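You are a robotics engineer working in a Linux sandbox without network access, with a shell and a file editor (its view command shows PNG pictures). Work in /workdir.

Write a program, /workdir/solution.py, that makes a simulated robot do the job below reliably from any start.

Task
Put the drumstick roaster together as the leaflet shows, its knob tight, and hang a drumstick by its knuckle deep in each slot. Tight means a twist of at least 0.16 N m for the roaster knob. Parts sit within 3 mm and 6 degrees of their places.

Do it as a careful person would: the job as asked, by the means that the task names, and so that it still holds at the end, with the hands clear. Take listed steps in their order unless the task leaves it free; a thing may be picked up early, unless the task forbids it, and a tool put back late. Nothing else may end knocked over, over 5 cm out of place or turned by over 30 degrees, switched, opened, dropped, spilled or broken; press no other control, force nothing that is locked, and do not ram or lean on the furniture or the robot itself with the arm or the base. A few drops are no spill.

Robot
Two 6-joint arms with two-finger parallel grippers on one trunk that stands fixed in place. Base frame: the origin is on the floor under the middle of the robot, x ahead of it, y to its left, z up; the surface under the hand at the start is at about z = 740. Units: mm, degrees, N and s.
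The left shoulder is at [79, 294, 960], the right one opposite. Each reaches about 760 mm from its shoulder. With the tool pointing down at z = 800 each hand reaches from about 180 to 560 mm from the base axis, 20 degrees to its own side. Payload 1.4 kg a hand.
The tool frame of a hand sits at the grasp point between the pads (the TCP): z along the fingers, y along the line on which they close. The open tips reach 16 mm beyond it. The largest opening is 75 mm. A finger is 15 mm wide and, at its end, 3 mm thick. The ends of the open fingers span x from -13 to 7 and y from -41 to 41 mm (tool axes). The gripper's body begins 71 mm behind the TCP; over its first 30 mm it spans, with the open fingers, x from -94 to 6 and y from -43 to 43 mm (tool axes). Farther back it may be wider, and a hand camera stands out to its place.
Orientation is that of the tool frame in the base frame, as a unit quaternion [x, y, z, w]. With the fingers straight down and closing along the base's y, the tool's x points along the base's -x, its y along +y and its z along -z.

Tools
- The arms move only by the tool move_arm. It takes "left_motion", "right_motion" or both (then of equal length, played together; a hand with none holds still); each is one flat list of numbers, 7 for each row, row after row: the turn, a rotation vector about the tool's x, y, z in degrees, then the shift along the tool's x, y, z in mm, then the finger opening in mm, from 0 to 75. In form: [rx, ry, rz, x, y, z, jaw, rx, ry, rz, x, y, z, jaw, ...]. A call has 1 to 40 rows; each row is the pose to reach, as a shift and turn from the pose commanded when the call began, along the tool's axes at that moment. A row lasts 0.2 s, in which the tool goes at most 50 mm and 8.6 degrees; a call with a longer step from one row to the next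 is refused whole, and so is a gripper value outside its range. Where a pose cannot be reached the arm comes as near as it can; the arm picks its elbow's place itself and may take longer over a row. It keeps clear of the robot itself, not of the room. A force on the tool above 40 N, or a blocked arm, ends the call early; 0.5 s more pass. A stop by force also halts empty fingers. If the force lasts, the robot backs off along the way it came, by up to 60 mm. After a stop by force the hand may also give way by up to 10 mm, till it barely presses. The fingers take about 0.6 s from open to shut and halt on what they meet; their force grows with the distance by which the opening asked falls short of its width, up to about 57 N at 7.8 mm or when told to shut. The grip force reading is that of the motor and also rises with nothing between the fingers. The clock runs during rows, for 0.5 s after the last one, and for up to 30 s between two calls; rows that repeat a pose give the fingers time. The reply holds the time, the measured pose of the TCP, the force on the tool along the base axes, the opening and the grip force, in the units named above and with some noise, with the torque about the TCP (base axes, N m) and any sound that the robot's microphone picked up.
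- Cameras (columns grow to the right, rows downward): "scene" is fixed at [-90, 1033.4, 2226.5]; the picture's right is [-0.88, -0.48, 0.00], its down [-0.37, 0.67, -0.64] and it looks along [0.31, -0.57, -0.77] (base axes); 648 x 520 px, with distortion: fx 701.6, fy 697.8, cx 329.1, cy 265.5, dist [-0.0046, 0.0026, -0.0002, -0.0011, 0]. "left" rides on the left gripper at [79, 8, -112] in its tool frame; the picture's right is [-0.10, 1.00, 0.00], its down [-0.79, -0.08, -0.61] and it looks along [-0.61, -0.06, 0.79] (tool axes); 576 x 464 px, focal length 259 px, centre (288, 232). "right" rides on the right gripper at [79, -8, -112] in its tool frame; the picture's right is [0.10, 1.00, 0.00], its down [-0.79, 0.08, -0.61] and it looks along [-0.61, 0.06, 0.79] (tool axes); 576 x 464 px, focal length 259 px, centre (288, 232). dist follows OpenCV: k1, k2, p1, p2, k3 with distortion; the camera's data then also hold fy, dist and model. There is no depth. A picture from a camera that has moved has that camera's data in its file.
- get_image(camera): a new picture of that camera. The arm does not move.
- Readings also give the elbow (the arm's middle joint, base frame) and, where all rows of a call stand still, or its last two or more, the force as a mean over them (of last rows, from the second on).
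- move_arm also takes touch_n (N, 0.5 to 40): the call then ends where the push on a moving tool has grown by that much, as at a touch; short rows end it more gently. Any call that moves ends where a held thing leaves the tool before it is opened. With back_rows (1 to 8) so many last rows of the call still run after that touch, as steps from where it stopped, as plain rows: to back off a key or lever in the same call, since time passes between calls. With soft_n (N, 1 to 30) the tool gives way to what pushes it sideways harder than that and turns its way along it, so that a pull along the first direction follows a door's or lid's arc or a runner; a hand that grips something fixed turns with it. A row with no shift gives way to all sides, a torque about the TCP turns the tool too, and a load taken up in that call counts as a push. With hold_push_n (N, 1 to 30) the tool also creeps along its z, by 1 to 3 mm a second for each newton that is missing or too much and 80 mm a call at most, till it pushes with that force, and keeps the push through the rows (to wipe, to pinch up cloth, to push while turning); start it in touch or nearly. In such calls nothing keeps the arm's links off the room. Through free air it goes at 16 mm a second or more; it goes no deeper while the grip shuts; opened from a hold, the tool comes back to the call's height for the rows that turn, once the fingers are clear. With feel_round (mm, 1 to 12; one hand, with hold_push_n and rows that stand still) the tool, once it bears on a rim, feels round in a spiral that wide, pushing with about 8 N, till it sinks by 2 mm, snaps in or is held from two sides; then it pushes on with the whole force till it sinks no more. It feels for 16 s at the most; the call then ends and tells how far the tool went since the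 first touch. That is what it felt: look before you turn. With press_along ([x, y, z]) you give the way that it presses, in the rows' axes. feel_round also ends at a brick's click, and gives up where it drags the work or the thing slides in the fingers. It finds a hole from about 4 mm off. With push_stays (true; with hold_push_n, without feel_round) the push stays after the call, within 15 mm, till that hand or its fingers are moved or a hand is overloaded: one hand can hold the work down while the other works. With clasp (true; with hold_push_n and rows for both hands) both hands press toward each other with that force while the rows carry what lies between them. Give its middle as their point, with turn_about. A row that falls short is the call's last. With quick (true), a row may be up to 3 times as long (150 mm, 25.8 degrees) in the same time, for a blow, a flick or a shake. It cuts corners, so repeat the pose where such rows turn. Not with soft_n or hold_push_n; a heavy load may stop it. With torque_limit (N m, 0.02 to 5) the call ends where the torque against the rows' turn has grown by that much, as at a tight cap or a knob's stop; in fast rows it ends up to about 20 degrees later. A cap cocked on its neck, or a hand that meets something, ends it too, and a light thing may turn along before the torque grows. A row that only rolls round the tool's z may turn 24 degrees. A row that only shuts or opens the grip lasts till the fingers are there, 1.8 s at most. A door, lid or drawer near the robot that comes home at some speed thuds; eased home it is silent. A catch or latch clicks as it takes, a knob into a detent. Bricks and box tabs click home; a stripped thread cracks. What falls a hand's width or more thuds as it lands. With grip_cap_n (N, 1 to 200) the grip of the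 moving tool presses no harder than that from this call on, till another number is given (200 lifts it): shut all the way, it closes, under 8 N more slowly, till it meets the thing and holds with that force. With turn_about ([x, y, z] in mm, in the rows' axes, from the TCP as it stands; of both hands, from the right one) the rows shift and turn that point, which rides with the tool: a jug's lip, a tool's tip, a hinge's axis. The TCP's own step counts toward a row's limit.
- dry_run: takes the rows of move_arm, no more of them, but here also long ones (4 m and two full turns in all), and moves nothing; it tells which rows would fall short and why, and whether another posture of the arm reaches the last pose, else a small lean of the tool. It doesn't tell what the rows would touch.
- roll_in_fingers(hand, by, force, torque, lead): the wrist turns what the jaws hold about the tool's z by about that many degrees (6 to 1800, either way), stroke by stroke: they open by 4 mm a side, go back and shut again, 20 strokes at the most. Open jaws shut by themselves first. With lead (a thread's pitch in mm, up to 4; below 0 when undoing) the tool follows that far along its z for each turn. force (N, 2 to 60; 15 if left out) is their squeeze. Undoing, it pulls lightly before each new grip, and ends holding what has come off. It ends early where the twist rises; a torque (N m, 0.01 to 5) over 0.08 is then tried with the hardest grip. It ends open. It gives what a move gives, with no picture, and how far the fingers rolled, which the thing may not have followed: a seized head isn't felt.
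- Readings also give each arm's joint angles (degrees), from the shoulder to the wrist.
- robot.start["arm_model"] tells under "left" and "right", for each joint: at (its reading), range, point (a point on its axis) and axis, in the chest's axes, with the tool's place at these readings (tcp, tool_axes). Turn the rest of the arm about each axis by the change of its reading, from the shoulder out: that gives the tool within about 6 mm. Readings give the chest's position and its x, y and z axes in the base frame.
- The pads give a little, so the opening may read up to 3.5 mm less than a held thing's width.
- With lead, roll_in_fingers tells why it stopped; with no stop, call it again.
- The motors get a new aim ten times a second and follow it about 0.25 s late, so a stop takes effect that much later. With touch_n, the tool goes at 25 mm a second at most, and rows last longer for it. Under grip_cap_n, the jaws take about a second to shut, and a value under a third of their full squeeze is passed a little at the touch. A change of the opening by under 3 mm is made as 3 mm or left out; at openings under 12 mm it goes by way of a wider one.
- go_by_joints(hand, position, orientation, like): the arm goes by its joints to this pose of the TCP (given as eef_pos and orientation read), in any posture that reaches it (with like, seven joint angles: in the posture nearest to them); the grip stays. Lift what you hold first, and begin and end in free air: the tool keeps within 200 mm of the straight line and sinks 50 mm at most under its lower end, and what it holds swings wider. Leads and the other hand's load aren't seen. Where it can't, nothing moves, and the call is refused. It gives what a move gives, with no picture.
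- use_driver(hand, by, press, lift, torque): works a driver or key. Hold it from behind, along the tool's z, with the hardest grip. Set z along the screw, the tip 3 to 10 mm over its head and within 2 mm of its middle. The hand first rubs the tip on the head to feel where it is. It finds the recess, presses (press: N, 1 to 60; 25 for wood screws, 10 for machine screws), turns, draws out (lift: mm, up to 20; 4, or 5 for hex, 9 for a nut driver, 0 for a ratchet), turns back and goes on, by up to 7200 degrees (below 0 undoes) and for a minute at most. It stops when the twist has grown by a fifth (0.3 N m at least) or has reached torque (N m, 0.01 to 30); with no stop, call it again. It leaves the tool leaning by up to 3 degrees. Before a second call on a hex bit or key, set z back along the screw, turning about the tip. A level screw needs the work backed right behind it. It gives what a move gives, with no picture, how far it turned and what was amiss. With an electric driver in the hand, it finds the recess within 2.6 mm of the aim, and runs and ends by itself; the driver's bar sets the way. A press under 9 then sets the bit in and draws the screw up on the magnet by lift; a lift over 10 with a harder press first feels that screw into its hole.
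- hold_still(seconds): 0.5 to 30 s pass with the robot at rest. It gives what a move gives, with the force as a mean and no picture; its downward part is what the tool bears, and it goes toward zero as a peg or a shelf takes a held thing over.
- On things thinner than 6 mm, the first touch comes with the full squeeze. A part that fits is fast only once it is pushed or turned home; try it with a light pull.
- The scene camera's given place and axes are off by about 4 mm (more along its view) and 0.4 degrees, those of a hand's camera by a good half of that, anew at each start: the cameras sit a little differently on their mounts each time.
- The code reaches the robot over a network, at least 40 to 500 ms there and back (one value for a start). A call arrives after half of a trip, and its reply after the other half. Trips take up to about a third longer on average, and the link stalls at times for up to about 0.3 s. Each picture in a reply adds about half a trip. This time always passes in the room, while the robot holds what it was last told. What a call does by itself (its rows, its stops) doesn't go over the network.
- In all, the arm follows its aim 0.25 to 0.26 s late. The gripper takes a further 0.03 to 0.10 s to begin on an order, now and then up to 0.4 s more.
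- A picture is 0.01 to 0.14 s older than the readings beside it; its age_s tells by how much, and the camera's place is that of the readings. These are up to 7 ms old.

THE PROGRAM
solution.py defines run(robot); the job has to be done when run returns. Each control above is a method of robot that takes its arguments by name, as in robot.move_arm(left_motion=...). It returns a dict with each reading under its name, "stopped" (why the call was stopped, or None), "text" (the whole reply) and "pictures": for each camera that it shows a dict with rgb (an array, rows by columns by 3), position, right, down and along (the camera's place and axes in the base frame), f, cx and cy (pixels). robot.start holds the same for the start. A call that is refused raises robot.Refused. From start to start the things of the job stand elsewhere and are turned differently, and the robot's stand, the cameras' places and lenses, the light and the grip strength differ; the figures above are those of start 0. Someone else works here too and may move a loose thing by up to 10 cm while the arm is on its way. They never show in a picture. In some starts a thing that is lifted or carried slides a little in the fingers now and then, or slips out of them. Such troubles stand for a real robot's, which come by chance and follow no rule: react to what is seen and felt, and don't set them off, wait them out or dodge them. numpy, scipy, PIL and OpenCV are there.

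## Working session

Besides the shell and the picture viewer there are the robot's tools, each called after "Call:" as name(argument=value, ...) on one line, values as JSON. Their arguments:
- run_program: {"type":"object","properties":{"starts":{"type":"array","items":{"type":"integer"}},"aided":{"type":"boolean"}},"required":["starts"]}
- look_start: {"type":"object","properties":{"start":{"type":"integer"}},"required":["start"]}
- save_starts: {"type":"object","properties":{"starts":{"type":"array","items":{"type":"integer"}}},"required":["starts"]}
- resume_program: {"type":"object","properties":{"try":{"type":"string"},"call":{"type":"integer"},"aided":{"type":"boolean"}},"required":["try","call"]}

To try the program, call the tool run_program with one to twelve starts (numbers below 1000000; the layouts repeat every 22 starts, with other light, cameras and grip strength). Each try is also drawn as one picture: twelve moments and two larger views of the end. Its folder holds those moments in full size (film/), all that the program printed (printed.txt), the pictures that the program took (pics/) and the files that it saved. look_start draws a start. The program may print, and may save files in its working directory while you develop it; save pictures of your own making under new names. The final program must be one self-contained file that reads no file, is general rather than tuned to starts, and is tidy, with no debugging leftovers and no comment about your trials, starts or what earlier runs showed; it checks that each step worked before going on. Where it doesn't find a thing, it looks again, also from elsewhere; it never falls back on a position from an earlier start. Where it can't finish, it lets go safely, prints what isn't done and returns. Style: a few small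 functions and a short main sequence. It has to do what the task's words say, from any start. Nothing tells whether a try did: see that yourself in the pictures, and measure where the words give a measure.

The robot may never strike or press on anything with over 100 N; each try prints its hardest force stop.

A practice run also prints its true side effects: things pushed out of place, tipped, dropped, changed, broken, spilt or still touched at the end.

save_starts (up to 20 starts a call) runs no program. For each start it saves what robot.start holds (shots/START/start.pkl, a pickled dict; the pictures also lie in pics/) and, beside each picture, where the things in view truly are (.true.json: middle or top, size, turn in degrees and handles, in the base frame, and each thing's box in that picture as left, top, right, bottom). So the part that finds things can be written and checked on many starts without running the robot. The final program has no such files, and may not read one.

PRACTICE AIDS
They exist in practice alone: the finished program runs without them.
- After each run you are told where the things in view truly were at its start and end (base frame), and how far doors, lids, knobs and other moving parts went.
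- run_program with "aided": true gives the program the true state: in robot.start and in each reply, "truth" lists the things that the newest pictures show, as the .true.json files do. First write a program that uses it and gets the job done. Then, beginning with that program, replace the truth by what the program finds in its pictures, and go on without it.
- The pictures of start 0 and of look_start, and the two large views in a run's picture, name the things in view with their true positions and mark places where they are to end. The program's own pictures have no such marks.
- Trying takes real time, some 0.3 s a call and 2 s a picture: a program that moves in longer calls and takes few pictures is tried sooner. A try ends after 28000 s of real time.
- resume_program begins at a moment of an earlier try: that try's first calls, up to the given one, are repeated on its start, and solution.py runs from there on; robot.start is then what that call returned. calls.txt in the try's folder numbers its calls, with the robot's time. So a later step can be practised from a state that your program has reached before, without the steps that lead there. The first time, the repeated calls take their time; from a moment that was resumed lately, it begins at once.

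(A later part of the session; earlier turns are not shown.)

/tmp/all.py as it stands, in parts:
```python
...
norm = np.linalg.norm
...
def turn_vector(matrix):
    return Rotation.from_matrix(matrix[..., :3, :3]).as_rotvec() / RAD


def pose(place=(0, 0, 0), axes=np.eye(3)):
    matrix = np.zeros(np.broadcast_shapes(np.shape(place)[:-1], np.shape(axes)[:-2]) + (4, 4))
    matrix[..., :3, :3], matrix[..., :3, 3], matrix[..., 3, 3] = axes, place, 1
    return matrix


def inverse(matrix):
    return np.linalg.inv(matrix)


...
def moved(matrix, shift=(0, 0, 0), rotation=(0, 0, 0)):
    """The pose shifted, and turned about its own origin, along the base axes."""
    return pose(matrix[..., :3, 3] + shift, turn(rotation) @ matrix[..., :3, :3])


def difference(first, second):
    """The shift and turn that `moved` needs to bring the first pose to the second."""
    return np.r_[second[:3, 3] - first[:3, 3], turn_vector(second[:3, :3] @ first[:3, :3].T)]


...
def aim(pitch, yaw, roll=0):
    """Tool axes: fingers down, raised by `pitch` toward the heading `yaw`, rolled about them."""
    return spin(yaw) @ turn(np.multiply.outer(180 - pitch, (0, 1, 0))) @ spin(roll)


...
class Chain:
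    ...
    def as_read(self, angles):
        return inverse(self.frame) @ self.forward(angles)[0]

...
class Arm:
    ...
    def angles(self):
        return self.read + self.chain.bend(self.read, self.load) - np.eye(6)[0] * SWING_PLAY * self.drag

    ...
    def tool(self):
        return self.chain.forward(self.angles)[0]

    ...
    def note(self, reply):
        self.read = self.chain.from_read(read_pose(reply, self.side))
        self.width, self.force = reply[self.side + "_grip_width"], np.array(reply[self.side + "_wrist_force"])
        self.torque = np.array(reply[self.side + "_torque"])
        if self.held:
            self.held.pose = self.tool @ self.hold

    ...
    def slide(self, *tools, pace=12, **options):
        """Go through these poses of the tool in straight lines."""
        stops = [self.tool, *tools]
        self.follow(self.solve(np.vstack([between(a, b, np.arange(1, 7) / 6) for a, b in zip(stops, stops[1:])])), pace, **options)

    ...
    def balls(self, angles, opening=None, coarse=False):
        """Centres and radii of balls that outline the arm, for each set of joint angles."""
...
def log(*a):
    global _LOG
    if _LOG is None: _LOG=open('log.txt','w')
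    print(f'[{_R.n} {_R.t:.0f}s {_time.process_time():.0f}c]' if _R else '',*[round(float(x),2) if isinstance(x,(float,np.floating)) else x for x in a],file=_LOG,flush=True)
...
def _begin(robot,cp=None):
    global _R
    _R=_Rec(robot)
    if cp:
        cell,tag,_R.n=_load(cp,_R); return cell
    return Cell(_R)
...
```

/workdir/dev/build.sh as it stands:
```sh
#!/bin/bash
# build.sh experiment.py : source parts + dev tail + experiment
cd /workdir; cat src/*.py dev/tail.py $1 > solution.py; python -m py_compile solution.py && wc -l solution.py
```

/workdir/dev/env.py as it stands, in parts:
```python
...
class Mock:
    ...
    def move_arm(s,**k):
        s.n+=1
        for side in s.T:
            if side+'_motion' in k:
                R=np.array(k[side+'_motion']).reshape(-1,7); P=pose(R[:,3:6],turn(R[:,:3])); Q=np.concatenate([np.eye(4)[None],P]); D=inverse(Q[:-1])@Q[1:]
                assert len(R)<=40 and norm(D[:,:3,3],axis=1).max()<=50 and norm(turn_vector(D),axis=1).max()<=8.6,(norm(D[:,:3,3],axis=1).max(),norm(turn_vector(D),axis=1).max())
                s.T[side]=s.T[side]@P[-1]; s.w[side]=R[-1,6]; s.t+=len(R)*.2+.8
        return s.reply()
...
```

View /workdir/viz/m1.png

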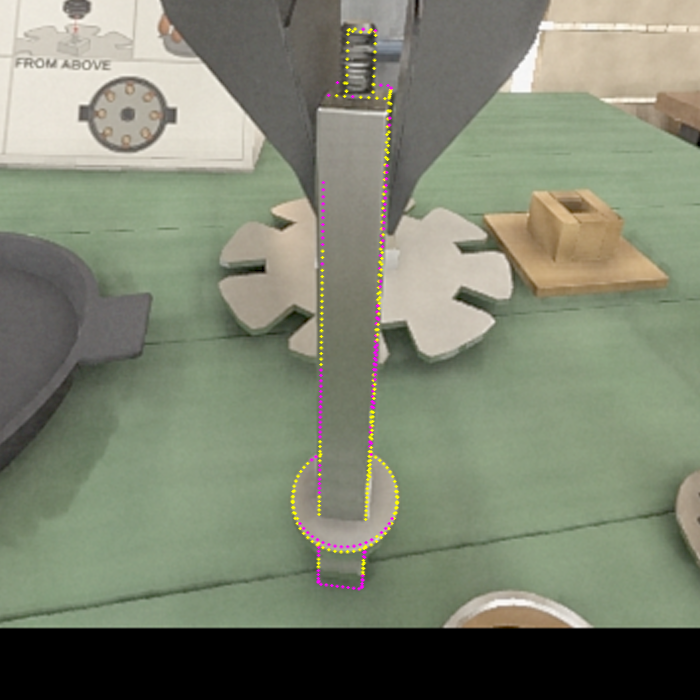

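```bash
cd /workdir; cat > dev/x2.py <<'E'
def run(robot):
    cell=_begin(robot); arm=cell.right; L=cell.left
    def gap():
        (c,r),(o,w)=arm.balls(arm.angles[None],coarse=True),L.balls(L.angles[None],coarse=True)
        d=norm(c[0][:,None]-o[0],axis=-1)-r[:,None]-w; i,j=np.unravel_index(d.argmin(),d.shape)
        (c,r),(o,w)=arm.balls(arm.angles[None]),L.balls(L.angles[None])
        return d.min(),i,j,(norm(c[0][:,None]-o[0],axis=-1)-r[:,None]-w).min()
    def anchor(a):
        T=a.chain.as_read(a.read); r=_R.go_by_joints(hand=a.side,position=T[:3,3].tolist(),orientation=Rotation.from_matrix(T[:3,:3]).as_quat().tolist()); a.note(r); a.command=T; log('anchor',r['time'],difference(T,a.chain.as_read(a.read)),[l for l in r['text'].split('\n') if not l.startswith(('time','left','right','chest'))])
    rng=np.random.default_rng(2)
    L.slide(pose((430,150,1020),aim(30,-30)),pace=30)
    for k in range(7):
        A=pose((430+rng.normal()*30,-230,1020+rng.normal()*30),aim(rng.uniform(0,50),rng.uniform(-20,80),rng.uniform(-40,40)))
        B=pose((430,150,1020),aim(rng.uniform(10,50),rng.uniform(-90,0),rng.uniform(-30,30)))
        try:
            arm.slide(A,pace=30); L.slide(B,pace=30); log('sync',difference(A,arm.tool),difference(B,L.tool))
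            step=inverse(arm.command)@np.array([moved(arm.command,(0,10*i,0)) for i in range(1,31)])
            rows=np.c_[turn_vector(step),step[:,:3,3],np.full(30,75)].round(3).ravel().tolist()
            if k==0: log(_R.dry_run(right_motion=rows)['text'][:400])
            t=_R.t; r=_R.move_arm(right_motion=rows); arm.note(r); log('dt',r['time']-t,r['stopped'],arm.tool[:3,3],'gap',gap(),[l for l in r['text'].split('\n') if not l.startswith(('time','left','right','chest'))])
            anchor(arm)
        except (Trouble,robot.Refused) as e: log('X',e); arm.command=arm.chain.as_read(arm.read)
E
dev/build.sh dev/x2.py
```

```text
1521 solution.py
```

Call:
run_program(starts=[4])

```text
start 4: the program crashed; ended at 29 s after 9 calls; force stops 0; side effects: none; picture: runs/018_start4/film.png
truly, at the start (base frame, mm): roaster pan middle [499.0, -90.0, 758.0], turned -94.0 degrees; roaster post middle [524.0, -552.0, 830.0], turned 103.0 degrees; smoke cup middle [441.0, -575.0, 756.0], turned -67.0 degrees; smoke cup lid middle [333.0, -214.0, 750.0], turned 98.0 degrees; spacer tube middle [427.0, -297.0, 775.0], turned -76.0 degrees; slotted wheel middle [550.0, -330.0, 761.0], turned -90.0 degrees; chicken drumstick middle [445.0, 319.0, 762.0], turned 168.0 degrees; chicken drumstick middle [511.0, 330.0, 762.0], turned -9.0 degrees; chicken drumstick middle [577.0, 341.0, 762.0], turned 164.0 degrees; chicken drumstick middle [643.0, 352.0, 762.0], turned -10.0 degrees; chicken drumstick middle [468.0, 179.0, 762.0], turned 169.0 degrees; chicken drumstick middle [534.0, 190.0, 762.0], turned -16.0 degrees; chicken drumstick middle [600.0, 201.0, 762.0], turned 171.0 degrees; chicken drumstick middle [667.0, 212.0, 762.0], turned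 -14.0 degrees; roaster knob middle [424.0, -479.0, 753.0], turned 179.0 degrees; post holder middle [570.0, -470.0, 759.0], turned -90.0 degrees
truly, at the end (base frame, mm): roaster pan middle [499.0, -90.0, 758.0], turned -94.0 degrees; smoke cup lid middle [333.0, -214.0, 750.0], turned 98.0 degrees; spacer tube middle [427.0, -297.0, 775.0], turned -76.0 degrees; slotted wheel middle [550.0, -330.0, 761.0], turned -90.0 degrees; chicken drumstick middle [445.0, 319.0, 762.0], turned 168.0 degrees; chicken drumstick middle [511.0, 330.0, 762.0], turned -9.0 degrees; chicken drumstick middle [577.0, 341.0, 762.0], turned 164.0 degrees; chicken drumstick middle [643.0, 352.0, 762.0], turned -10.0 degrees; chicken drumstick middle [468.0, 179.0, 762.0], turned 169.0 degrees; chicken drumstick middle [534.0, 190.0, 762.0], turned -16.0 degrees; chicken drumstick middle [600.0, 201.0, 762.0], turned 171.0 degrees; chicken drumstick middle [667.0, 212.0, 762.0], turned -14.0 degrees; roaster knob middle [424.0, -479.0, 753.0], turned 179.0 degrees; sheet pan middle [556.0, 266.0, 746.0], turned -81.0 degrees
  r = _umath_linalg.det(a, signature=signature)
Traceback (most recent call last):
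  File "solution.py", line 1520, in run
    anchor(arm)
    ~~~~~~^^^^^
  File "solution.py", line 1508, in anchor
    T=a.chain.as_read(a.read); r=_R.go_by_joints(hand=a.side,position=T[:3,3].tolist(),orientation=Rotation.from_matrix(T[:3,:3]).as_quat().tolist()); a.note(r); a.command=T; log('anchor',r['time'],difference(T,a.chain.as_read(a.read)),[l for l in r['text'].split('\n') if not l.startswith(('time','left','right','chest'))])
                                                                                                   ~~~~~~~~~~~~~~~~~~~~^^^^^^^^^^
  File "scipy/spatial/transform/_rotation.pyx", line 1159, in scipy.spatial.transform._rotation.Rotation.from_matrix
numpy.linalg.LinAlgError: SVD did not converge
```

```bash
cd /workdir; cat runs/018*/log.txt
```

```text
[3 10s 1c] sync [-2.08 -0.57 -0.33 -0.14  0.52  0.17] [ 0.21  0.6   0.98  0.34 -0.25  0.27]
[4 10s 1c] every row is in reach
[5 16s 1c] dt 6.8 None [ 441.09   65.44 1002.34] gap (np.float64(-38.16456642653557), np.int64(1), np.int64(1), np.float64(-2.2892784018808534)) []
[6 17s 1c] anchor 17.3 [ 0.5  -0.4  -3.2  -0.43  0.32 -0.04] []
[8 23s 1c] sync [-0.59  1.5   0.03 -0.05  0.14 -0.04] [ 0.38  0.54  0.68 -0.15  0.11  0.29]
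[9 29s 1c] dt 6.2 None [nan nan nan] gap (np.float64(nan), np.int64(0), np.int64(0), np.float64(nan)) []
```

```bash
cd /workdir && ls && wc -l src/*.py dev/*.py && cat src/a_base.py src/b_shapes.py src/c_parts.py
```

```text
__pycache__
dev
pics
runs
shots
solution.py
src
start0
viz
   108 src/a_base.py
   170 src/b_shapes.py
    67 src/c_parts.py
    99 src/d_kin.py
   195 src/e_view.py
   114 src/f_fit.py
   131 src/g_arm.py
    92 src/h_cell.py
   222 src/i_find.py
    96 src/j_grip.py
    66 src/k_handle.py
    70 src/l_build.py
    80 dev/ba.py
    50 dev/ba2.py
    21 dev/dims.py
    55 dev/env.py
    43 dev/fitkin.py
    33 dev/kin.py
    42 dev/lib.py
    14 dev/ml.py
    16 dev/mont.py
    37 dev/old.py
    10 dev/sn.py
    17 dev/t1.py
     3 dev/t10.py
    15 dev/t11.py
    30 dev/t12.py
    16 dev/t13.py
    32 dev/t14.py
    12 dev/t15.py
    18 dev/t16.py
    18 dev/t17.py
    10 dev/t2.py
     7 dev/t3.py
    17 dev/t4.py
    26 dev/t5.py
    12 dev/t6.py
    15 dev/t7.py
    32 dev/t8.py
     5 dev/t9.py
    13 dev/tab.py
    69 dev/tail.py
     6 dev/x1.py
    22 dev/x2.py
  2226 total
"""Put the drumstick roaster together and hang a drumstick in each of its slots.

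The arms first calibrate themselves on their own pictures. Parts are then found
by fitting their shapes to the edges in the pictures of the hand cameras.
Units: mm, degrees, N. A pose is a 4 x 4 matrix in the base frame.
"""
import functools
import itertools

import cv2
import numpy as np
from scipy.linalg import block_diag
from scipy.ndimage import gaussian_filter1d, maximum_filter
from scipy.sparse import coo_matrix
from scipy.sparse.csgraph import connected_components, dijkstra
from scipy.spatial import ConvexHull
from scipy.spatial.transform import Rotation

TABLE = 740.0
UP = np.array([0.0, 0.0, 1.0])
RAD = np.pi / 180
CROSS = np.cross(np.eye(3), np.eye(3)[:, None]).reshape(3, 9)
norm = np.linalg.norm


class Trouble(Exception):
    """A step did not work."""


# ---------------------------------------------------------------- geometry

def turn(vector):
    """The matrices of rotation vectors."""
    cross = cross_matrix(np.asarray(vector, float) * RAD)
    angle = norm(vector, axis=-1)[..., None, None] / 180
    return np.eye(3) + np.sinc(angle) * cross + 0.5 * np.sinc(angle / 2) ** 2 * cross @ cross


def spin(angle):
    return turn(np.multiply.outer(angle, UP))


def turn_vector(matrix):
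    return Rotation.from_matrix(matrix[..., :3, :3]).as_rotvec() / RAD


def pose(place=(0, 0, 0), axes=np.eye(3)):
    matrix = np.zeros(np.broadcast_shapes(np.shape(place)[:-1], np.shape(axes)[:-2]) + (4, 4))
    matrix[..., :3, :3], matrix[..., :3, 3], matrix[..., 3, 3] = axes, place, 1
    return matrix


def inverse(matrix):
    return np.linalg.inv(matrix)


def apply(matrix, points):
    shift = matrix[..., None, :3, 3] if matrix.ndim > 2 else matrix[:3, 3]
    return np.asarray(points, float) @ matrix[..., :3, :3].swapaxes(-1, -2) + shift


def moved(matrix, shift=(0, 0, 0), rotation=(0, 0, 0)):
    """The pose shifted, and turned about its own origin, along the base axes."""
    return pose(matrix[..., :3, 3] + shift, turn(rotation) @ matrix[..., :3, :3])


def difference(first, second):
    """The shift and turn that `moved` needs to bring the first pose to the second."""
    return np.r_[second[:3, 3] - first[:3, 3], turn_vector(second[:3, :3] @ first[:3, :3].T)]


def between(first, second, shares):
    """The poses at these shares of the straight way from one pose to another."""
    steps = np.multiply.outer(shares, difference(first, second))
    return moved(first, steps[..., :3], steps[..., 3:])


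def unit(vectors):
    return vectors / np.maximum(norm(vectors, axis=-1, keepdims=True), 1e-9)


def heading(vector):
    return np.arctan2(vector[1], vector[0]) / RAD


def level(angle):
    """The level unit vector with this heading."""
    angle = np.asarray(angle) * RAD
    return np.stack([np.cos(angle), np.sin(angle), 0 * angle], -1)


def wrap(angle, period=360):
    return (angle + period / 2) % period - period / 2


def tilt(matrix):
    return np.arccos(np.clip(matrix[2, 2], -1, 1)) / RAD


def aim(pitch, yaw, roll=0):
    """Tool axes: fingers down, raised by `pitch` toward the heading `yaw`, rolled about them."""
    return spin(yaw) @ turn(np.multiply.outer(180 - pitch, (0, 1, 0))) @ spin(roll)


def cross_matrix(vectors):
    return (vectors @ CROSS).reshape(vectors.shape + (3,))


# ---------------------------------------------------------------- shapes

class Outline:
    """A closed polygon with a table of signed distances."""
    CELL = 0.25

    def __init__(self, corners):
        self.corners = np.array(corners, float)
        self.low = self.corners.min(0) - 12
        self.last = ((self.corners.max(0) + 12 - self.low) / self.CELL).astype(int)
        mask = np.zeros(self.last[::-1] + 1, np.uint8)
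        cv2.fillPoly(mask, [np.int32((self.corners - self.low) / self.CELL * 16)], 1, shift=4)
        outside, inside = (cv2.distanceTransform(m, cv2.DIST_L2, 0) for m in (1 - mask, mask))
        self.table = (outside - np.maximum(inside - 1, 0)) * self.CELL
        self.sides = np.roll(self.corners, -1, 0) - self.corners
        self.sharp = (unit(self.sides) * unit(np.roll(self.sides, 1, 0))).sum(1) < 0.85

    def distance(self, flat):
        cells = (flat - self.low) / self.CELL
        near = np.clip(cells, 0, self.last)
        index = (near + 0.5).astype(int)
        value, beyond = self.table[index[:, 1], index[:, 0]], norm(cells - near, axis=1) * self.CELL
        return np.where(beyond > 0, np.hypot(value, beyond), value)


def line_samples(start, end, spacing):
    count = max(1, round(norm(end - start) / spacing))
    points = start + np.outer((np.arange(count) + 0.5) / count, end - start)
    return np.hstack([points, np.tile(unit(end - start), (count, 1))])


class Turned(Outline):
    """A solid of revolution about z; its outline is given as (radius, z)."""

    def solid_distance(self, points):
        return self.distance(np.c_[np.hypot(points[:, 0], points[:, 1]), points[:, 2]])

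    def edges(self, eye, spacing):
        """Rows of point and direction: the rims, and the outline as seen from the eye."""
        for radius, z in self.corners[self.sharp & (self.corners[:, 0] > 0)]:
            angles = np.linspace(0, 360, max(10, int(6.3 * radius / spacing)), endpoint=False)
            yield np.hstack([radius * level(angles) + z * UP, level(angles + 90)])
        for start, side in zip(self.corners, self.sides):
            if abs(side[1]) < 1.5 or min(start[0], start[0] + side[0]) <= 0:
                continue
            cosine = (start[0] + (eye[2] - start[1]) * side[0] / side[1]) / max(norm(eye[:2]), 1e-6)
            for sign in (-1, 1) if abs(cosine) < 1 else ():
                out = level(heading(eye) + sign * np.arccos(cosine) / RAD)
                yield line_samples(*(r * out + z * UP for r, z in (start, start + side)), spacing)


class Prism(Outline):
    """An outline in x and y, drawn out between two heights."""

    def __init__(self, corners, bottom, top):
        super().__init__(corners)
        self.bottom, self.top = bottom, top

    def solid_distance(self, points):
        flat = self.distance(points[:, :2])
        high = np.maximum(self.bottom - points[:, 2], points[:, 2] - self.top)
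        return np.where((flat > 0) & (high > 0), np.hypot(flat, high), np.maximum(flat, high))

    def edges(self, eye, spacing):
        for start, side, sharp in zip(self.corners, self.sides, self.sharp):
            for z in (self.bottom, self.top):
                yield line_samples(np.r_[start, z], np.r_[start + side, z], spacing)
            if sharp and self.top - self.bottom > 6:
                yield line_samples(np.r_[start, self.bottom], np.r_[start, self.top], spacing)


class Frame(Prism):
    """Four walls round a square or oblong hole."""

    def __init__(self, outer, inner, bottom, top, ratio=1):
        super().__init__(square(outer, outer * ratio), bottom, top)
        self.hole = Prism(square(inner, inner * ratio), bottom, top)

    def distance(self, flat):
        return np.maximum(super().distance(flat), -self.hole.distance(flat))

    def edges(self, eye, spacing):
        yield from super().edges(eye, spacing)
        yield from self.hole.edges(eye, spacing)


class Hull:
    """The convex hull of some corners; `lines` pairs the corners that edges join."""

    def __init__(self, corners, lines=()):
        self.corners, self.lines = np.array(corners, float), lines
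        self.planes = np.unique(ConvexHull(self.corners).equations.round(4), axis=0)

    def solid_distance(self, points):
        return (points @ self.planes[:, :3].T + self.planes[:, 3]).max(1)

    def edges(self, eye, spacing):
        for first, second in self.lines:
            yield line_samples(self.corners[first], self.corners[second], spacing)


def square(size, depth=None, x=0):
    return np.array([(-1, -1), (1, -1), (1, 1), (-1, 1)]) * (size / 2, (depth or size) / 2) + (x, 0)


def block(low, high):
    return Hull(list(itertools.product(*zip(low, high))))


class Shape:
    """The solids of one thing, within a cylinder of this radius between two heights."""

    def __init__(self, name, radius, height, *solids, bottom=0, mass=0):
        self.name, self.radius, self.height, self.solids, self.mass = name, radius, height, solids, mass
        self.middle, self.templates = UP * (height + bottom) / 2, {}
        self.reach = np.hypot(radius, (height - bottom) / 2)

    def distance(self, points):
        return np.min([solid.solid_distance(points) for solid in self.solids], axis=0)

    def skin(self):
        """Points all over the surface."""
        eyes = 1e4 * level(np.arange(0, 360, 45))
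        points = np.vstack([e[:, :3] for eye in eyes for solid in self.solids for e in solid.edges(eye, 6)])
        return points[np.unique(np.floor(points / 7), axis=0, return_index=True)[1]]


class Body:
    """A shape at a pose."""

    def __init__(self, shape, where):
        self.shape, self.pose = shape, where
        self.support, self.shown, self.doubt = 0, 0, np.eye(6)

    @property
    def place(self):
        return self.pose[:3, 3]

    @property
    def middle(self):
        return apply(self.pose, self.shape.middle)

    def distance(self, points):
        return self.shape.distance((points - self.place) @ self.pose[:3, :3])

    def edges(self, eye, spacing):
        local = apply(inverse(self.pose), eye)
        rows = np.vstack([e for solid in self.shape.solids for e in solid.edges(local, spacing)])
        return apply(self.pose, rows[:, :3]), rows[:, 3:] @ self.pose[:3, :3].T


def in_sight(points, eye, bodies):
    """Which points the eye sees past the bodies."""
    length = norm(eye - points, axis=1)
    rays, seen = unit(eye - points), np.ones(len(points), bool)
    for body in bodies:
        along = ((body.middle - points) * rays).sum(1)
        aside = norm(points + rays * np.clip(along, 0, length)[:, None] - body.middle, axis=1)
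        live = np.flatnonzero(seen & (aside < body.shape.reach))
        gone = np.maximum(along[live] - body.shape.reach, 0.8)
        while len(live):
            gap = body.distance(points[live] + rays[live] * gone[:, None])
            seen[live[gap < -0.3]] = False
            gone = gone + np.maximum(gap, np.minimum(0.6 + 0.05 * gone, 2))
            more = (gap >= -0.3) & (gone < np.minimum(along[live] + body.shape.reach, length[live]))
            live, gone = live[more], gone[more]
    return seen


# ---------------------------------------------------------------- the things of the job

SLOTS = 8


def wheel_outline():
    half = [(59.7, 7.5), (81.3, 7.5), (86.2, 11.8), (84.1, 22.5)]
    slot = [(x, -y) for x, y in half[::-1]] + half + [87 * level(22.5)[:2]]
    return np.vstack([np.array(slot) @ turn(UP * 45 * k)[:2, :2].T for k in range(8)])


PAN = Shape("roaster pan", 130, 36,
            Turned([(-9, 0), (98, 0), (105, 20), (100, 20), (93, 4), (-9, 4)]),
            Prism(square(24, 42, 116), 14, 19), Prism(square(24, 42, -116), 14, 19), Frame(27, 19.7, 4, 34.5))
POST = Shape("roaster post", 17, 181, Prism(square(14.7), 0, 167),
             Turned([(-9, 31.5), (17, 31.5), (17, 33.7), (-9, 33.7)]),
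             Turned([(-9, 160), (3.2, 160), (3.2, 181), (-9, 181)]), mass=0.1)
CUP = Shape("smoke cup", 28, 32, Turned(
    [(11.5, 0), (28, 0), (28, 32), (24.9, 32), (24.9, 4), (14.9, 4), (14.9, 23.5), (11.5, 23.5)]), mass=0.05)
LID = Shape("smoke cup lid", 29, 21, Turned(
    [(11.5, 0), (24.6, 0), (24.6, 6.5), (29, 6.5), (29, 9), (17, 9), (17, 21), (11.5, 21)]), mass=0.05)
TUBE = Shape("spacer tube", 15.5, 70, Turned([(11.55, 0), (15.45, 0), (15.45, 70), (11.55, 70)]), mass=0.03)
WHEEL = Shape("slotted wheel", 87, 18, Prism(wheel_outline(), 0, 4), Frame(31.7, 16.3, 4, 18), mass=0.2)
KNOB = Shape("roaster knob", 19, 26, Turned(
    [(-9, 0), (12.7, 0), (12.7, 8.2), (18.6, 8.2), (18.7, 20), (14.5, 23.2), (9, 25.3), (4, 26), (-9, 26)]), mass=0.02)
DRUMSTICK = Shape("drumstick", 22.5, 122, Turned(
    [(-9, 0), (4, 0.3), (12, 3), (17.2, 9), (21, 18), (22.3, 28), (22.3, 38), (19.3, 52), (14, 66), (8.9, 78), (6.7, 86),
     (6, 100), (6.9, 102.2), (9.8, 105), (11.6, 108.4), (11.9, 112), (10.8, 115.8), (8.5, 118.8), (5, 121), (-9, 122)]), mass=0.1)
HOLDER = Shape("post holder", 64, 38, Prism(square(90), 0, 8), Frame(42.7, 19.5, 8, 38))
REST = Shape("wheel rest", 57, 12, Prism(square(80), 0, 12))
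TRAY = Shape("tray", 209, 12, Frame(300, 290, 0, 12, 290 / 300))
LEAFLET = Shape("leaflet", 225, 260, Hull(
    [(x, y, z) for y in (-200, 200) for x, z in ((-98, 0), (58, 260), (100, 0))], [(0, 1), (3, 4), (0, 3), (1, 4)]))
TRUNK = Body(Shape("trunk", 600, 900, block((-200, -500, 0), (150, 500, 170)), block((-200, -130, 0), (120, 130, 900))),
             pose(TABLE * UP))

# Cuts through a finger from its tip back: z, its thickness, and the x of its edge away from the camera.
FINGER = np.array([(14.1, 2.2, -6.8), (-0.4, 5.3, -17.9), (-15.9, 8.6, -28.5), (-34, 16.9, -39.2), (-51.4, 23.7, -52), (-66, 24, -85)])


def finger_corners(side, opening, cuts=FINGER):
    """For each cut: the finger's corners on its pad, then those on its back."""
    return np.array([[(x, side * (opening / 2 + y), z) for y in (0, thick) for x in (6.45, far)] for z, thick, far in cuts])


def gripper(opening):
    fingers = [finger_corners(side, opening) for side in (1, -1)]
    return Shape("gripper", 130, 16, *[Hull(f[:3].reshape(-1, 3), [(2, 10), (1, 5), (5, 9)]) for f in fingers],
                 *[Hull(f[2:5].reshape(-1, 3), [(2, 6), (6, 10), (1, 5)]) for f in fingers],
                 *[Hull(f[4:].reshape(-1, 3)) for f in fingers],
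                 block((-94, -50, -101), (9, 50, -60)), block((-80, -45, -200), (0, 45, -101)), bottom=-200)


def hand_balls(opening):
    """Rows of centre and radius that outline the hand with its camera, in the tool's frame."""
    heights = np.r_[15.5, 10:-70:-9]
    cuts = np.c_[heights, *[np.interp(-heights, -FINGER[:, 0], FINGER[:, k]) for k in (1, 2)]]
    corners = np.array([finger_corners(side, opening, cuts) for side in (1, -1)]).reshape(-1, 2, 3)
    fingers = np.linspace(corners[:, 0], corners[:, 1], 4).reshape(-1, 3)
    rail = np.array(list(itertools.product(np.linspace(-86, -2, 6), np.linspace(-40, 40, 5), (-75, -93), [8])))
    rest = [(-44, 0, -125, 36), (-44, 0, -165, 36), (85, 0, -120, 23), (15, 0, -135, 14), (35, 0, -130, 14), (55, 0, -125, 14)]
    return np.vstack([np.c_[fingers, np.zeros(len(fingers))], rail, rest])


COARSE_HAND = np.array([(-5, 0, -12, 52), (-42, 0, -75, 75), (-44, 0, -150, 45), (75, 0, -120, 35), (20, 0, -130, 20)])
```

```bash
cd /workdir && cat src/d_kin.py src/g_arm.py
```

```text
# ---------------------------------------------------------------- kinematics

# From each joint to the next and on to the TCP, with the upper arm upright and the rest stretched ahead.
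LINKS = np.array([(20, 0, 0), (0, 0, 264), (245, 0, 60), (74, 0, 0), (0, 0, 0), (166.3, 0, -44)])
JOINT_AXES = [2, 1, 1, 1, 2, 0]
TOOL_AXES = np.array([(0, 0, 1), (0, 1, 0), (-1, 0, 0)])
LIMITS = np.array([(-120, 120), (-88, 118), (-88, 85), (-88, 88), (-88, 88), (-118, 118)])
LINK_MASSES = np.array([1.4, 1.0, 0.45, 0.4, 0.65])
# What makes an arm differ from its readings, as (mean, spread): the joints' zeros, their
# give per N m, their play under gravity, and the shift and turn of the camera on its mount.
ARM_ERRORS = np.array([(0, 1.5), (0, 0.5), (0, 0.5), (0, 2.5), (0, 2), (0, 3),
                       (0, 0.001), (0.05, 0.02), (0.05, 0.03), (0.45, 0.3), (0.7, 0.4), (0.5, 0.1),
                       (0, 0.001), (0, 0.02), (0, 0.02), (0.1, 0.05), (0.1, 0.1), (0.25, 0.15),
                       (0, 1.9), (0, 1.9), (0, 1.9), (0, 0.2), (0, 0.2), (0, 0.2)])
SWING_PLAY = 0.13


def picture_pose(picture):
    axes = np.c_[picture["right"], picture["down"], picture["along"]]
    return pose(picture["position"], Rotation.from_matrix(axes).as_matrix())


def read_pose(reply, side):
    return pose(reply[side + "_eef_pos"], Rotation.from_quat(reply[side + "_orientation"]).as_matrix())


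def joint_room(angles):
    """How far the joints are from the nearest limit; below zero where the pose is out of reach."""
    return np.nan_to_num(np.minimum(angles - LIMITS[:, 0], LIMITS[:, 1] - angles).min(-1), nan=-99)


class Chain:
    """An arm's joints: where its readings put the tool, and where the tool truly is."""

    def __init__(self, start, side):
        chest = pose(start["chest position"], np.array(start["chest axes"]).T)
        first, second = apply(chest, start["arm_model"][side]["point"][:2])
        self.base = np.r_[first[:2], second[2]]
        self.mount = inverse(read_pose(start, side)) @ picture_pose(start["pictures"][side])
        self.errors, self.spreads = ARM_ERRORS.T.copy()
        self.expected, self.frame = self.errors.copy(), np.eye(4)

    def forward(self, angles):
        """The tool's pose, and a point and the direction of each joint's axis."""
        axes, points, directions = np.eye(3), [self.base + 0 * angles[..., :3]], []
        for k, (link, axis) in enumerate(zip(LINKS, JOINT_AXES)):
            axes = axes @ turn(angles[..., k, None] * np.eye(3)[axis])
            directions.append(axes[..., axis])
            points.append(points[-1] + axes @ link)
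        points, directions = np.stack(points, -2), np.stack(directions, -2) @ self.frame[:3, :3].T
        return self.frame @ pose(points[..., 6, :], axes @ TOOL_AXES), apply(self.frame, points[..., :6, :]), directions

    def as_read(self, angles):
        return inverse(self.frame) @ self.forward(angles)[0]

    def from_read(self, tool):
        return self.solve(self.frame @ tool)

    def solve(self, tool):
        """The joint angles for poses of the tool; not numbers where there are none."""
        tool = inverse(self.frame) @ tool
        axes = tool[..., :3, :3] @ TOOL_AXES.T
        wrist = tool[..., :3, 3] - axes @ LINKS[5] - self.base
        swing = np.arctan2(wrist[..., 1], wrist[..., 0])
        rest = turn(-swing[..., None] / RAD * UP) @ axes
        pitch = np.arctan2(-rest[..., 2, 0], rest[..., 0, 0])
        out = np.hypot(wrist[..., 0], wrist[..., 1]) - LINKS[0, 0] - LINKS[3, 0] * np.cos(pitch)
        up = wrist[..., 2] + LINKS[3, 0] * np.sin(pitch)
        upper, fore = norm(LINKS[1:3], axis=1)
        cosine = (out ** 2 + up ** 2 - upper ** 2 - fore ** 2) / (2 * upper * fore)
        fold = np.arccos(np.where(abs(cosine) < 0.985, cosine, np.nan))
        shoulder = np.arctan2(out, up) - np.arctan2(fore * np.sin(fold), upper + fore * np.cos(fold))
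        elbow = fold - np.arctan2(LINKS[2, 0], LINKS[2, 2])
        return np.stack([swing, shoulder, elbow, pitch - shoulder - elbow, np.arcsin(np.clip(rest[..., 1, 0], -1, 1)),
                         np.arctan2(-rest[..., 1, 2], rest[..., 1, 1])], -1) / RAD

    def slopes(self, angles, point):
        """How a point on the tool shifts, and the tool turns, with each joint."""
        _, points, axes = self.forward(angles)
        return np.hstack([np.cross(axes, point - points) * RAD, axes]).T

    def error_terms(self, angles, load):
        """What each joint's zero, give and play get multiplied by, with `load` kg in the hand."""
        tool, points, axes = self.forward(angles)
        centres = [points[1:3].mean(0), points[2:4].mean(0), points[4], apply(tool, (-44, 0, -131))]
        centres, masses = np.array(centres + [apply(tool, (-40, 0, -80)), tool[:3, 3]]), np.r_[LINK_MASSES, load]
        carried = np.triu(np.ones((6, 6)), -1) * masses
        moments = carried @ centres - carried.sum(1)[:, None] * points
        torques = (np.cross(moments, -UP) * axes).sum(1) * 9.81e-3
        return np.array([np.ones(6), torques, np.tanh(torques / 0.05)])

    def bend(self, angles, load):
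        """By how much the true joint angles exceed the read ones."""
        return (self.errors[:18].reshape(3, 6) * self.error_terms(angles, load)).sum(0)

    def camera(self, tool):
        return tool @ self.mount @ pose(self.errors[18:21], turn(self.errors[21:]))


# ---------------------------------------------------------------- an arm

OPEN = 75
FRICTION = np.array([0.2, 0.8, 0.6, 0.42, 0.32, 0.27])   # by how much a joint must be overcommanded to start it
DROOP = np.array([0, -0.08, -0.22, 0.08, 0.08, 0])


class Arm:
    """Moves an arm to true poses, making up for its errors and for the friction in its joints."""

    def __init__(self, robot, side):
        self.robot, self.side, self.chain = robot, side, Chain(robot.start, side)
        self.outward = np.sign(self.chain.base[1])
        self.command, self.opening = read_pose(robot.start, side), OPEN
        self.droop, self.drag = DROOP, np.zeros(6)
        self.held = self.hold = None
        self.note(robot.start)

    @property
    def load(self):
        return self.held.shape.mass if self.held else 0

    @property
    def angles(self):
        return self.read + self.chain.bend(self.read, self.load) - np.eye(6)[0] * SWING_PLAY * self.drag

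    @property
    def tool(self):
        return self.chain.forward(self.angles)[0]

    @property
    def hand(self):
        return Body(gripper(self.width), self.tool)

    def note(self, reply):
        self.read = self.chain.from_read(read_pose(reply, self.side))
        self.width, self.force = reply[self.side + "_grip_width"], np.array(reply[self.side + "_wrist_force"])
        self.torque = np.array(reply[self.side + "_torque"])
        if self.held:
            self.held.pose = self.tool @ self.hold

    def send(self, commands, **options):
        """Play commanded poses, one to a row, or to more rows where the step is too long."""
        pairs = list(zip([self.command, *commands], commands))
        counts = [int(max(norm(difference(*pair).reshape(2, 3), axis=1) / (49, 8.4))) + 1 for pair in pairs]
        commands = np.vstack([between(*pair, np.arange(1, count + 1) / count) for pair, count in zip(pairs, counts)])
        for first in range(0, len(commands), 40):
            steps = inverse(self.command) @ commands[first:first + 40]
            rows = np.c_[turn_vector(steps), steps[:, :3, 3], np.full(len(steps), self.opening)]
            reply = self.robot.move_arm(**{self.side + "_motion": rows.round(4).ravel().tolist()}, **options)
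            self.note(reply)
            if reply["stopped"]:
                self.command = self.chain.as_read(self.read)
                raise Trouble(f"the {self.side} arm was stopped: {reply['stopped']}")
            self.command = commands[first:first + 40][-1]

    def command_for(self, angles):
        """The joint angles to command, friction aside, for these true ones."""
        return angles - self.chain.bend(angles - self.chain.errors[:6], self.load) + self.droop

    def play(self, path, **options):
        """Go through true joint angles, one set to a row."""
        commands, last = [], self.angles
        for angles in path:
            self.drag = np.where(abs(angles - last) > 0.015, np.sign(angles - last), self.drag)
            last = np.where(abs(angles - last) > 0.015, angles, last)
            commands.append(self.command_for(angles) + (0.6 * FRICTION + np.eye(6)[0] * SWING_PLAY) * self.drag)
        self.send(self.chain.as_read(np.clip(commands + commands[-1:], *LIMITS.T)), **options)

    def shiver(self, path, sizes, **options):
        """Go through true joint angles with a shiver of these sizes, which frees the joints of their friction."""
        shiver = np.outer(sizes * (-1.0) ** np.arange(len(sizes)), FRICTION * (1, 1, -1, 1, 1, 1))
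        commands = np.array([self.command_for(angles) for angles in path]) + shiver
        self.drag = np.zeros(6)
        self.send(self.chain.as_read(np.clip(commands, *LIMITS.T)), **options)

    def follow(self, corners, pace=30, **options):
        """Go by way of these joint angles, at `pace` mm a row, easing in and out."""
        corners = np.vstack([self.angles, corners])
        fine = np.vstack([np.linspace(a, b, 12, endpoint=False) for a, b in zip(corners, corners[1:])] + [corners[-1]])
        tools = self.chain.forward(fine)[0]
        turns = norm(turn_vector(inverse(tools[:-1]) @ tools[1:]), axis=1)
        way = np.r_[0, np.cumsum(np.maximum(norm(np.diff(tools[:, :3, 3], axis=0), axis=1) / pace, turns / min(6, pace / 2)) + 1e-6)]
        count = int(way[-1] + min(way[-1], 2)) + 1
        steps = np.minimum(np.minimum(np.arange(count, 0, -1), np.arange(1, count + 1)), 3)
        marks = np.cumsum(steps) / steps.sum() * way[-1]
        self.play(np.array([np.interp(marks, way, column) for column in fine.T]).T, **options)

    def solve(self, tools):
        angles = self.chain.solve(tools)
        if np.min(joint_room(angles - self.chain.errors[:6])) < 0.5:
            raise Trouble(f"a pose is beyond the {self.side} arm's reach")
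        return angles

    def slide(self, *tools, pace=12, **options):
        """Go through these poses of the tool in straight lines."""
        stops = [self.tool, *tools]
        self.follow(self.solve(np.vstack([between(a, b, np.arange(1, 7) / 6) for a, b in zip(stops, stops[1:])])), pace, **options)

    def settle(self, tool, size=4, within=(1, 2), tries=3):
        """Go to a pose nearby, till the tool is within so much of it sideways and in height."""
        angles, sizes = self.solve(tool), np.r_[np.geomspace(size, 1, int(2.3 * size)), 0]
        if norm(difference(self.tool, tool)) > 7:
            self.slide(tool)
        for _ in range(tries):
            self.shiver([angles] * len(sizes), sizes)
            gap = difference(self.tool, tool)
            if norm(gap[:2]) < within[0] and abs(gap[2]) < within[1]:
                break
            self.droop = self.droop + 0.75 * (angles - self.angles)

    def grip(self, opening, force=200):
        self.opening = opening
        self.send(self.command[None], grip_cap_n=force)

    def look(self):
        picture = self.robot.get_image(camera=self.side)["pictures"][self.side]
        self.read = self.chain.from_read(picture_pose(picture) @ inverse(self.chain.mount))
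        if self.held:
            self.held.pose = self.tool @ self.hold
        return View(picture, self.chain, self.read, self.drag[0], self.width, self.load)

    def balls(self, angles, opening=None, coarse=False):
        """Centres and radii of balls that outline the arm, for each set of joint angles."""
        tools, joints, axes = self.chain.forward(angles)
        hand = COARSE_HAND if coarse else hand_balls(self.width if opening is None else opening)
        links = np.concatenate([np.linspace(joints[:, k], joints[:, k + 1], 6, axis=1) for k in (1, 2, 3)]
                               + [joints[:, 4:5] + 45 * axes[:, 4:5]], 1)[:, 3:]
        return np.concatenate([apply(tools, hand[:, :3]), links], 1), np.r_[hand[:, 3], np.full(links.shape[1], 42)]
```

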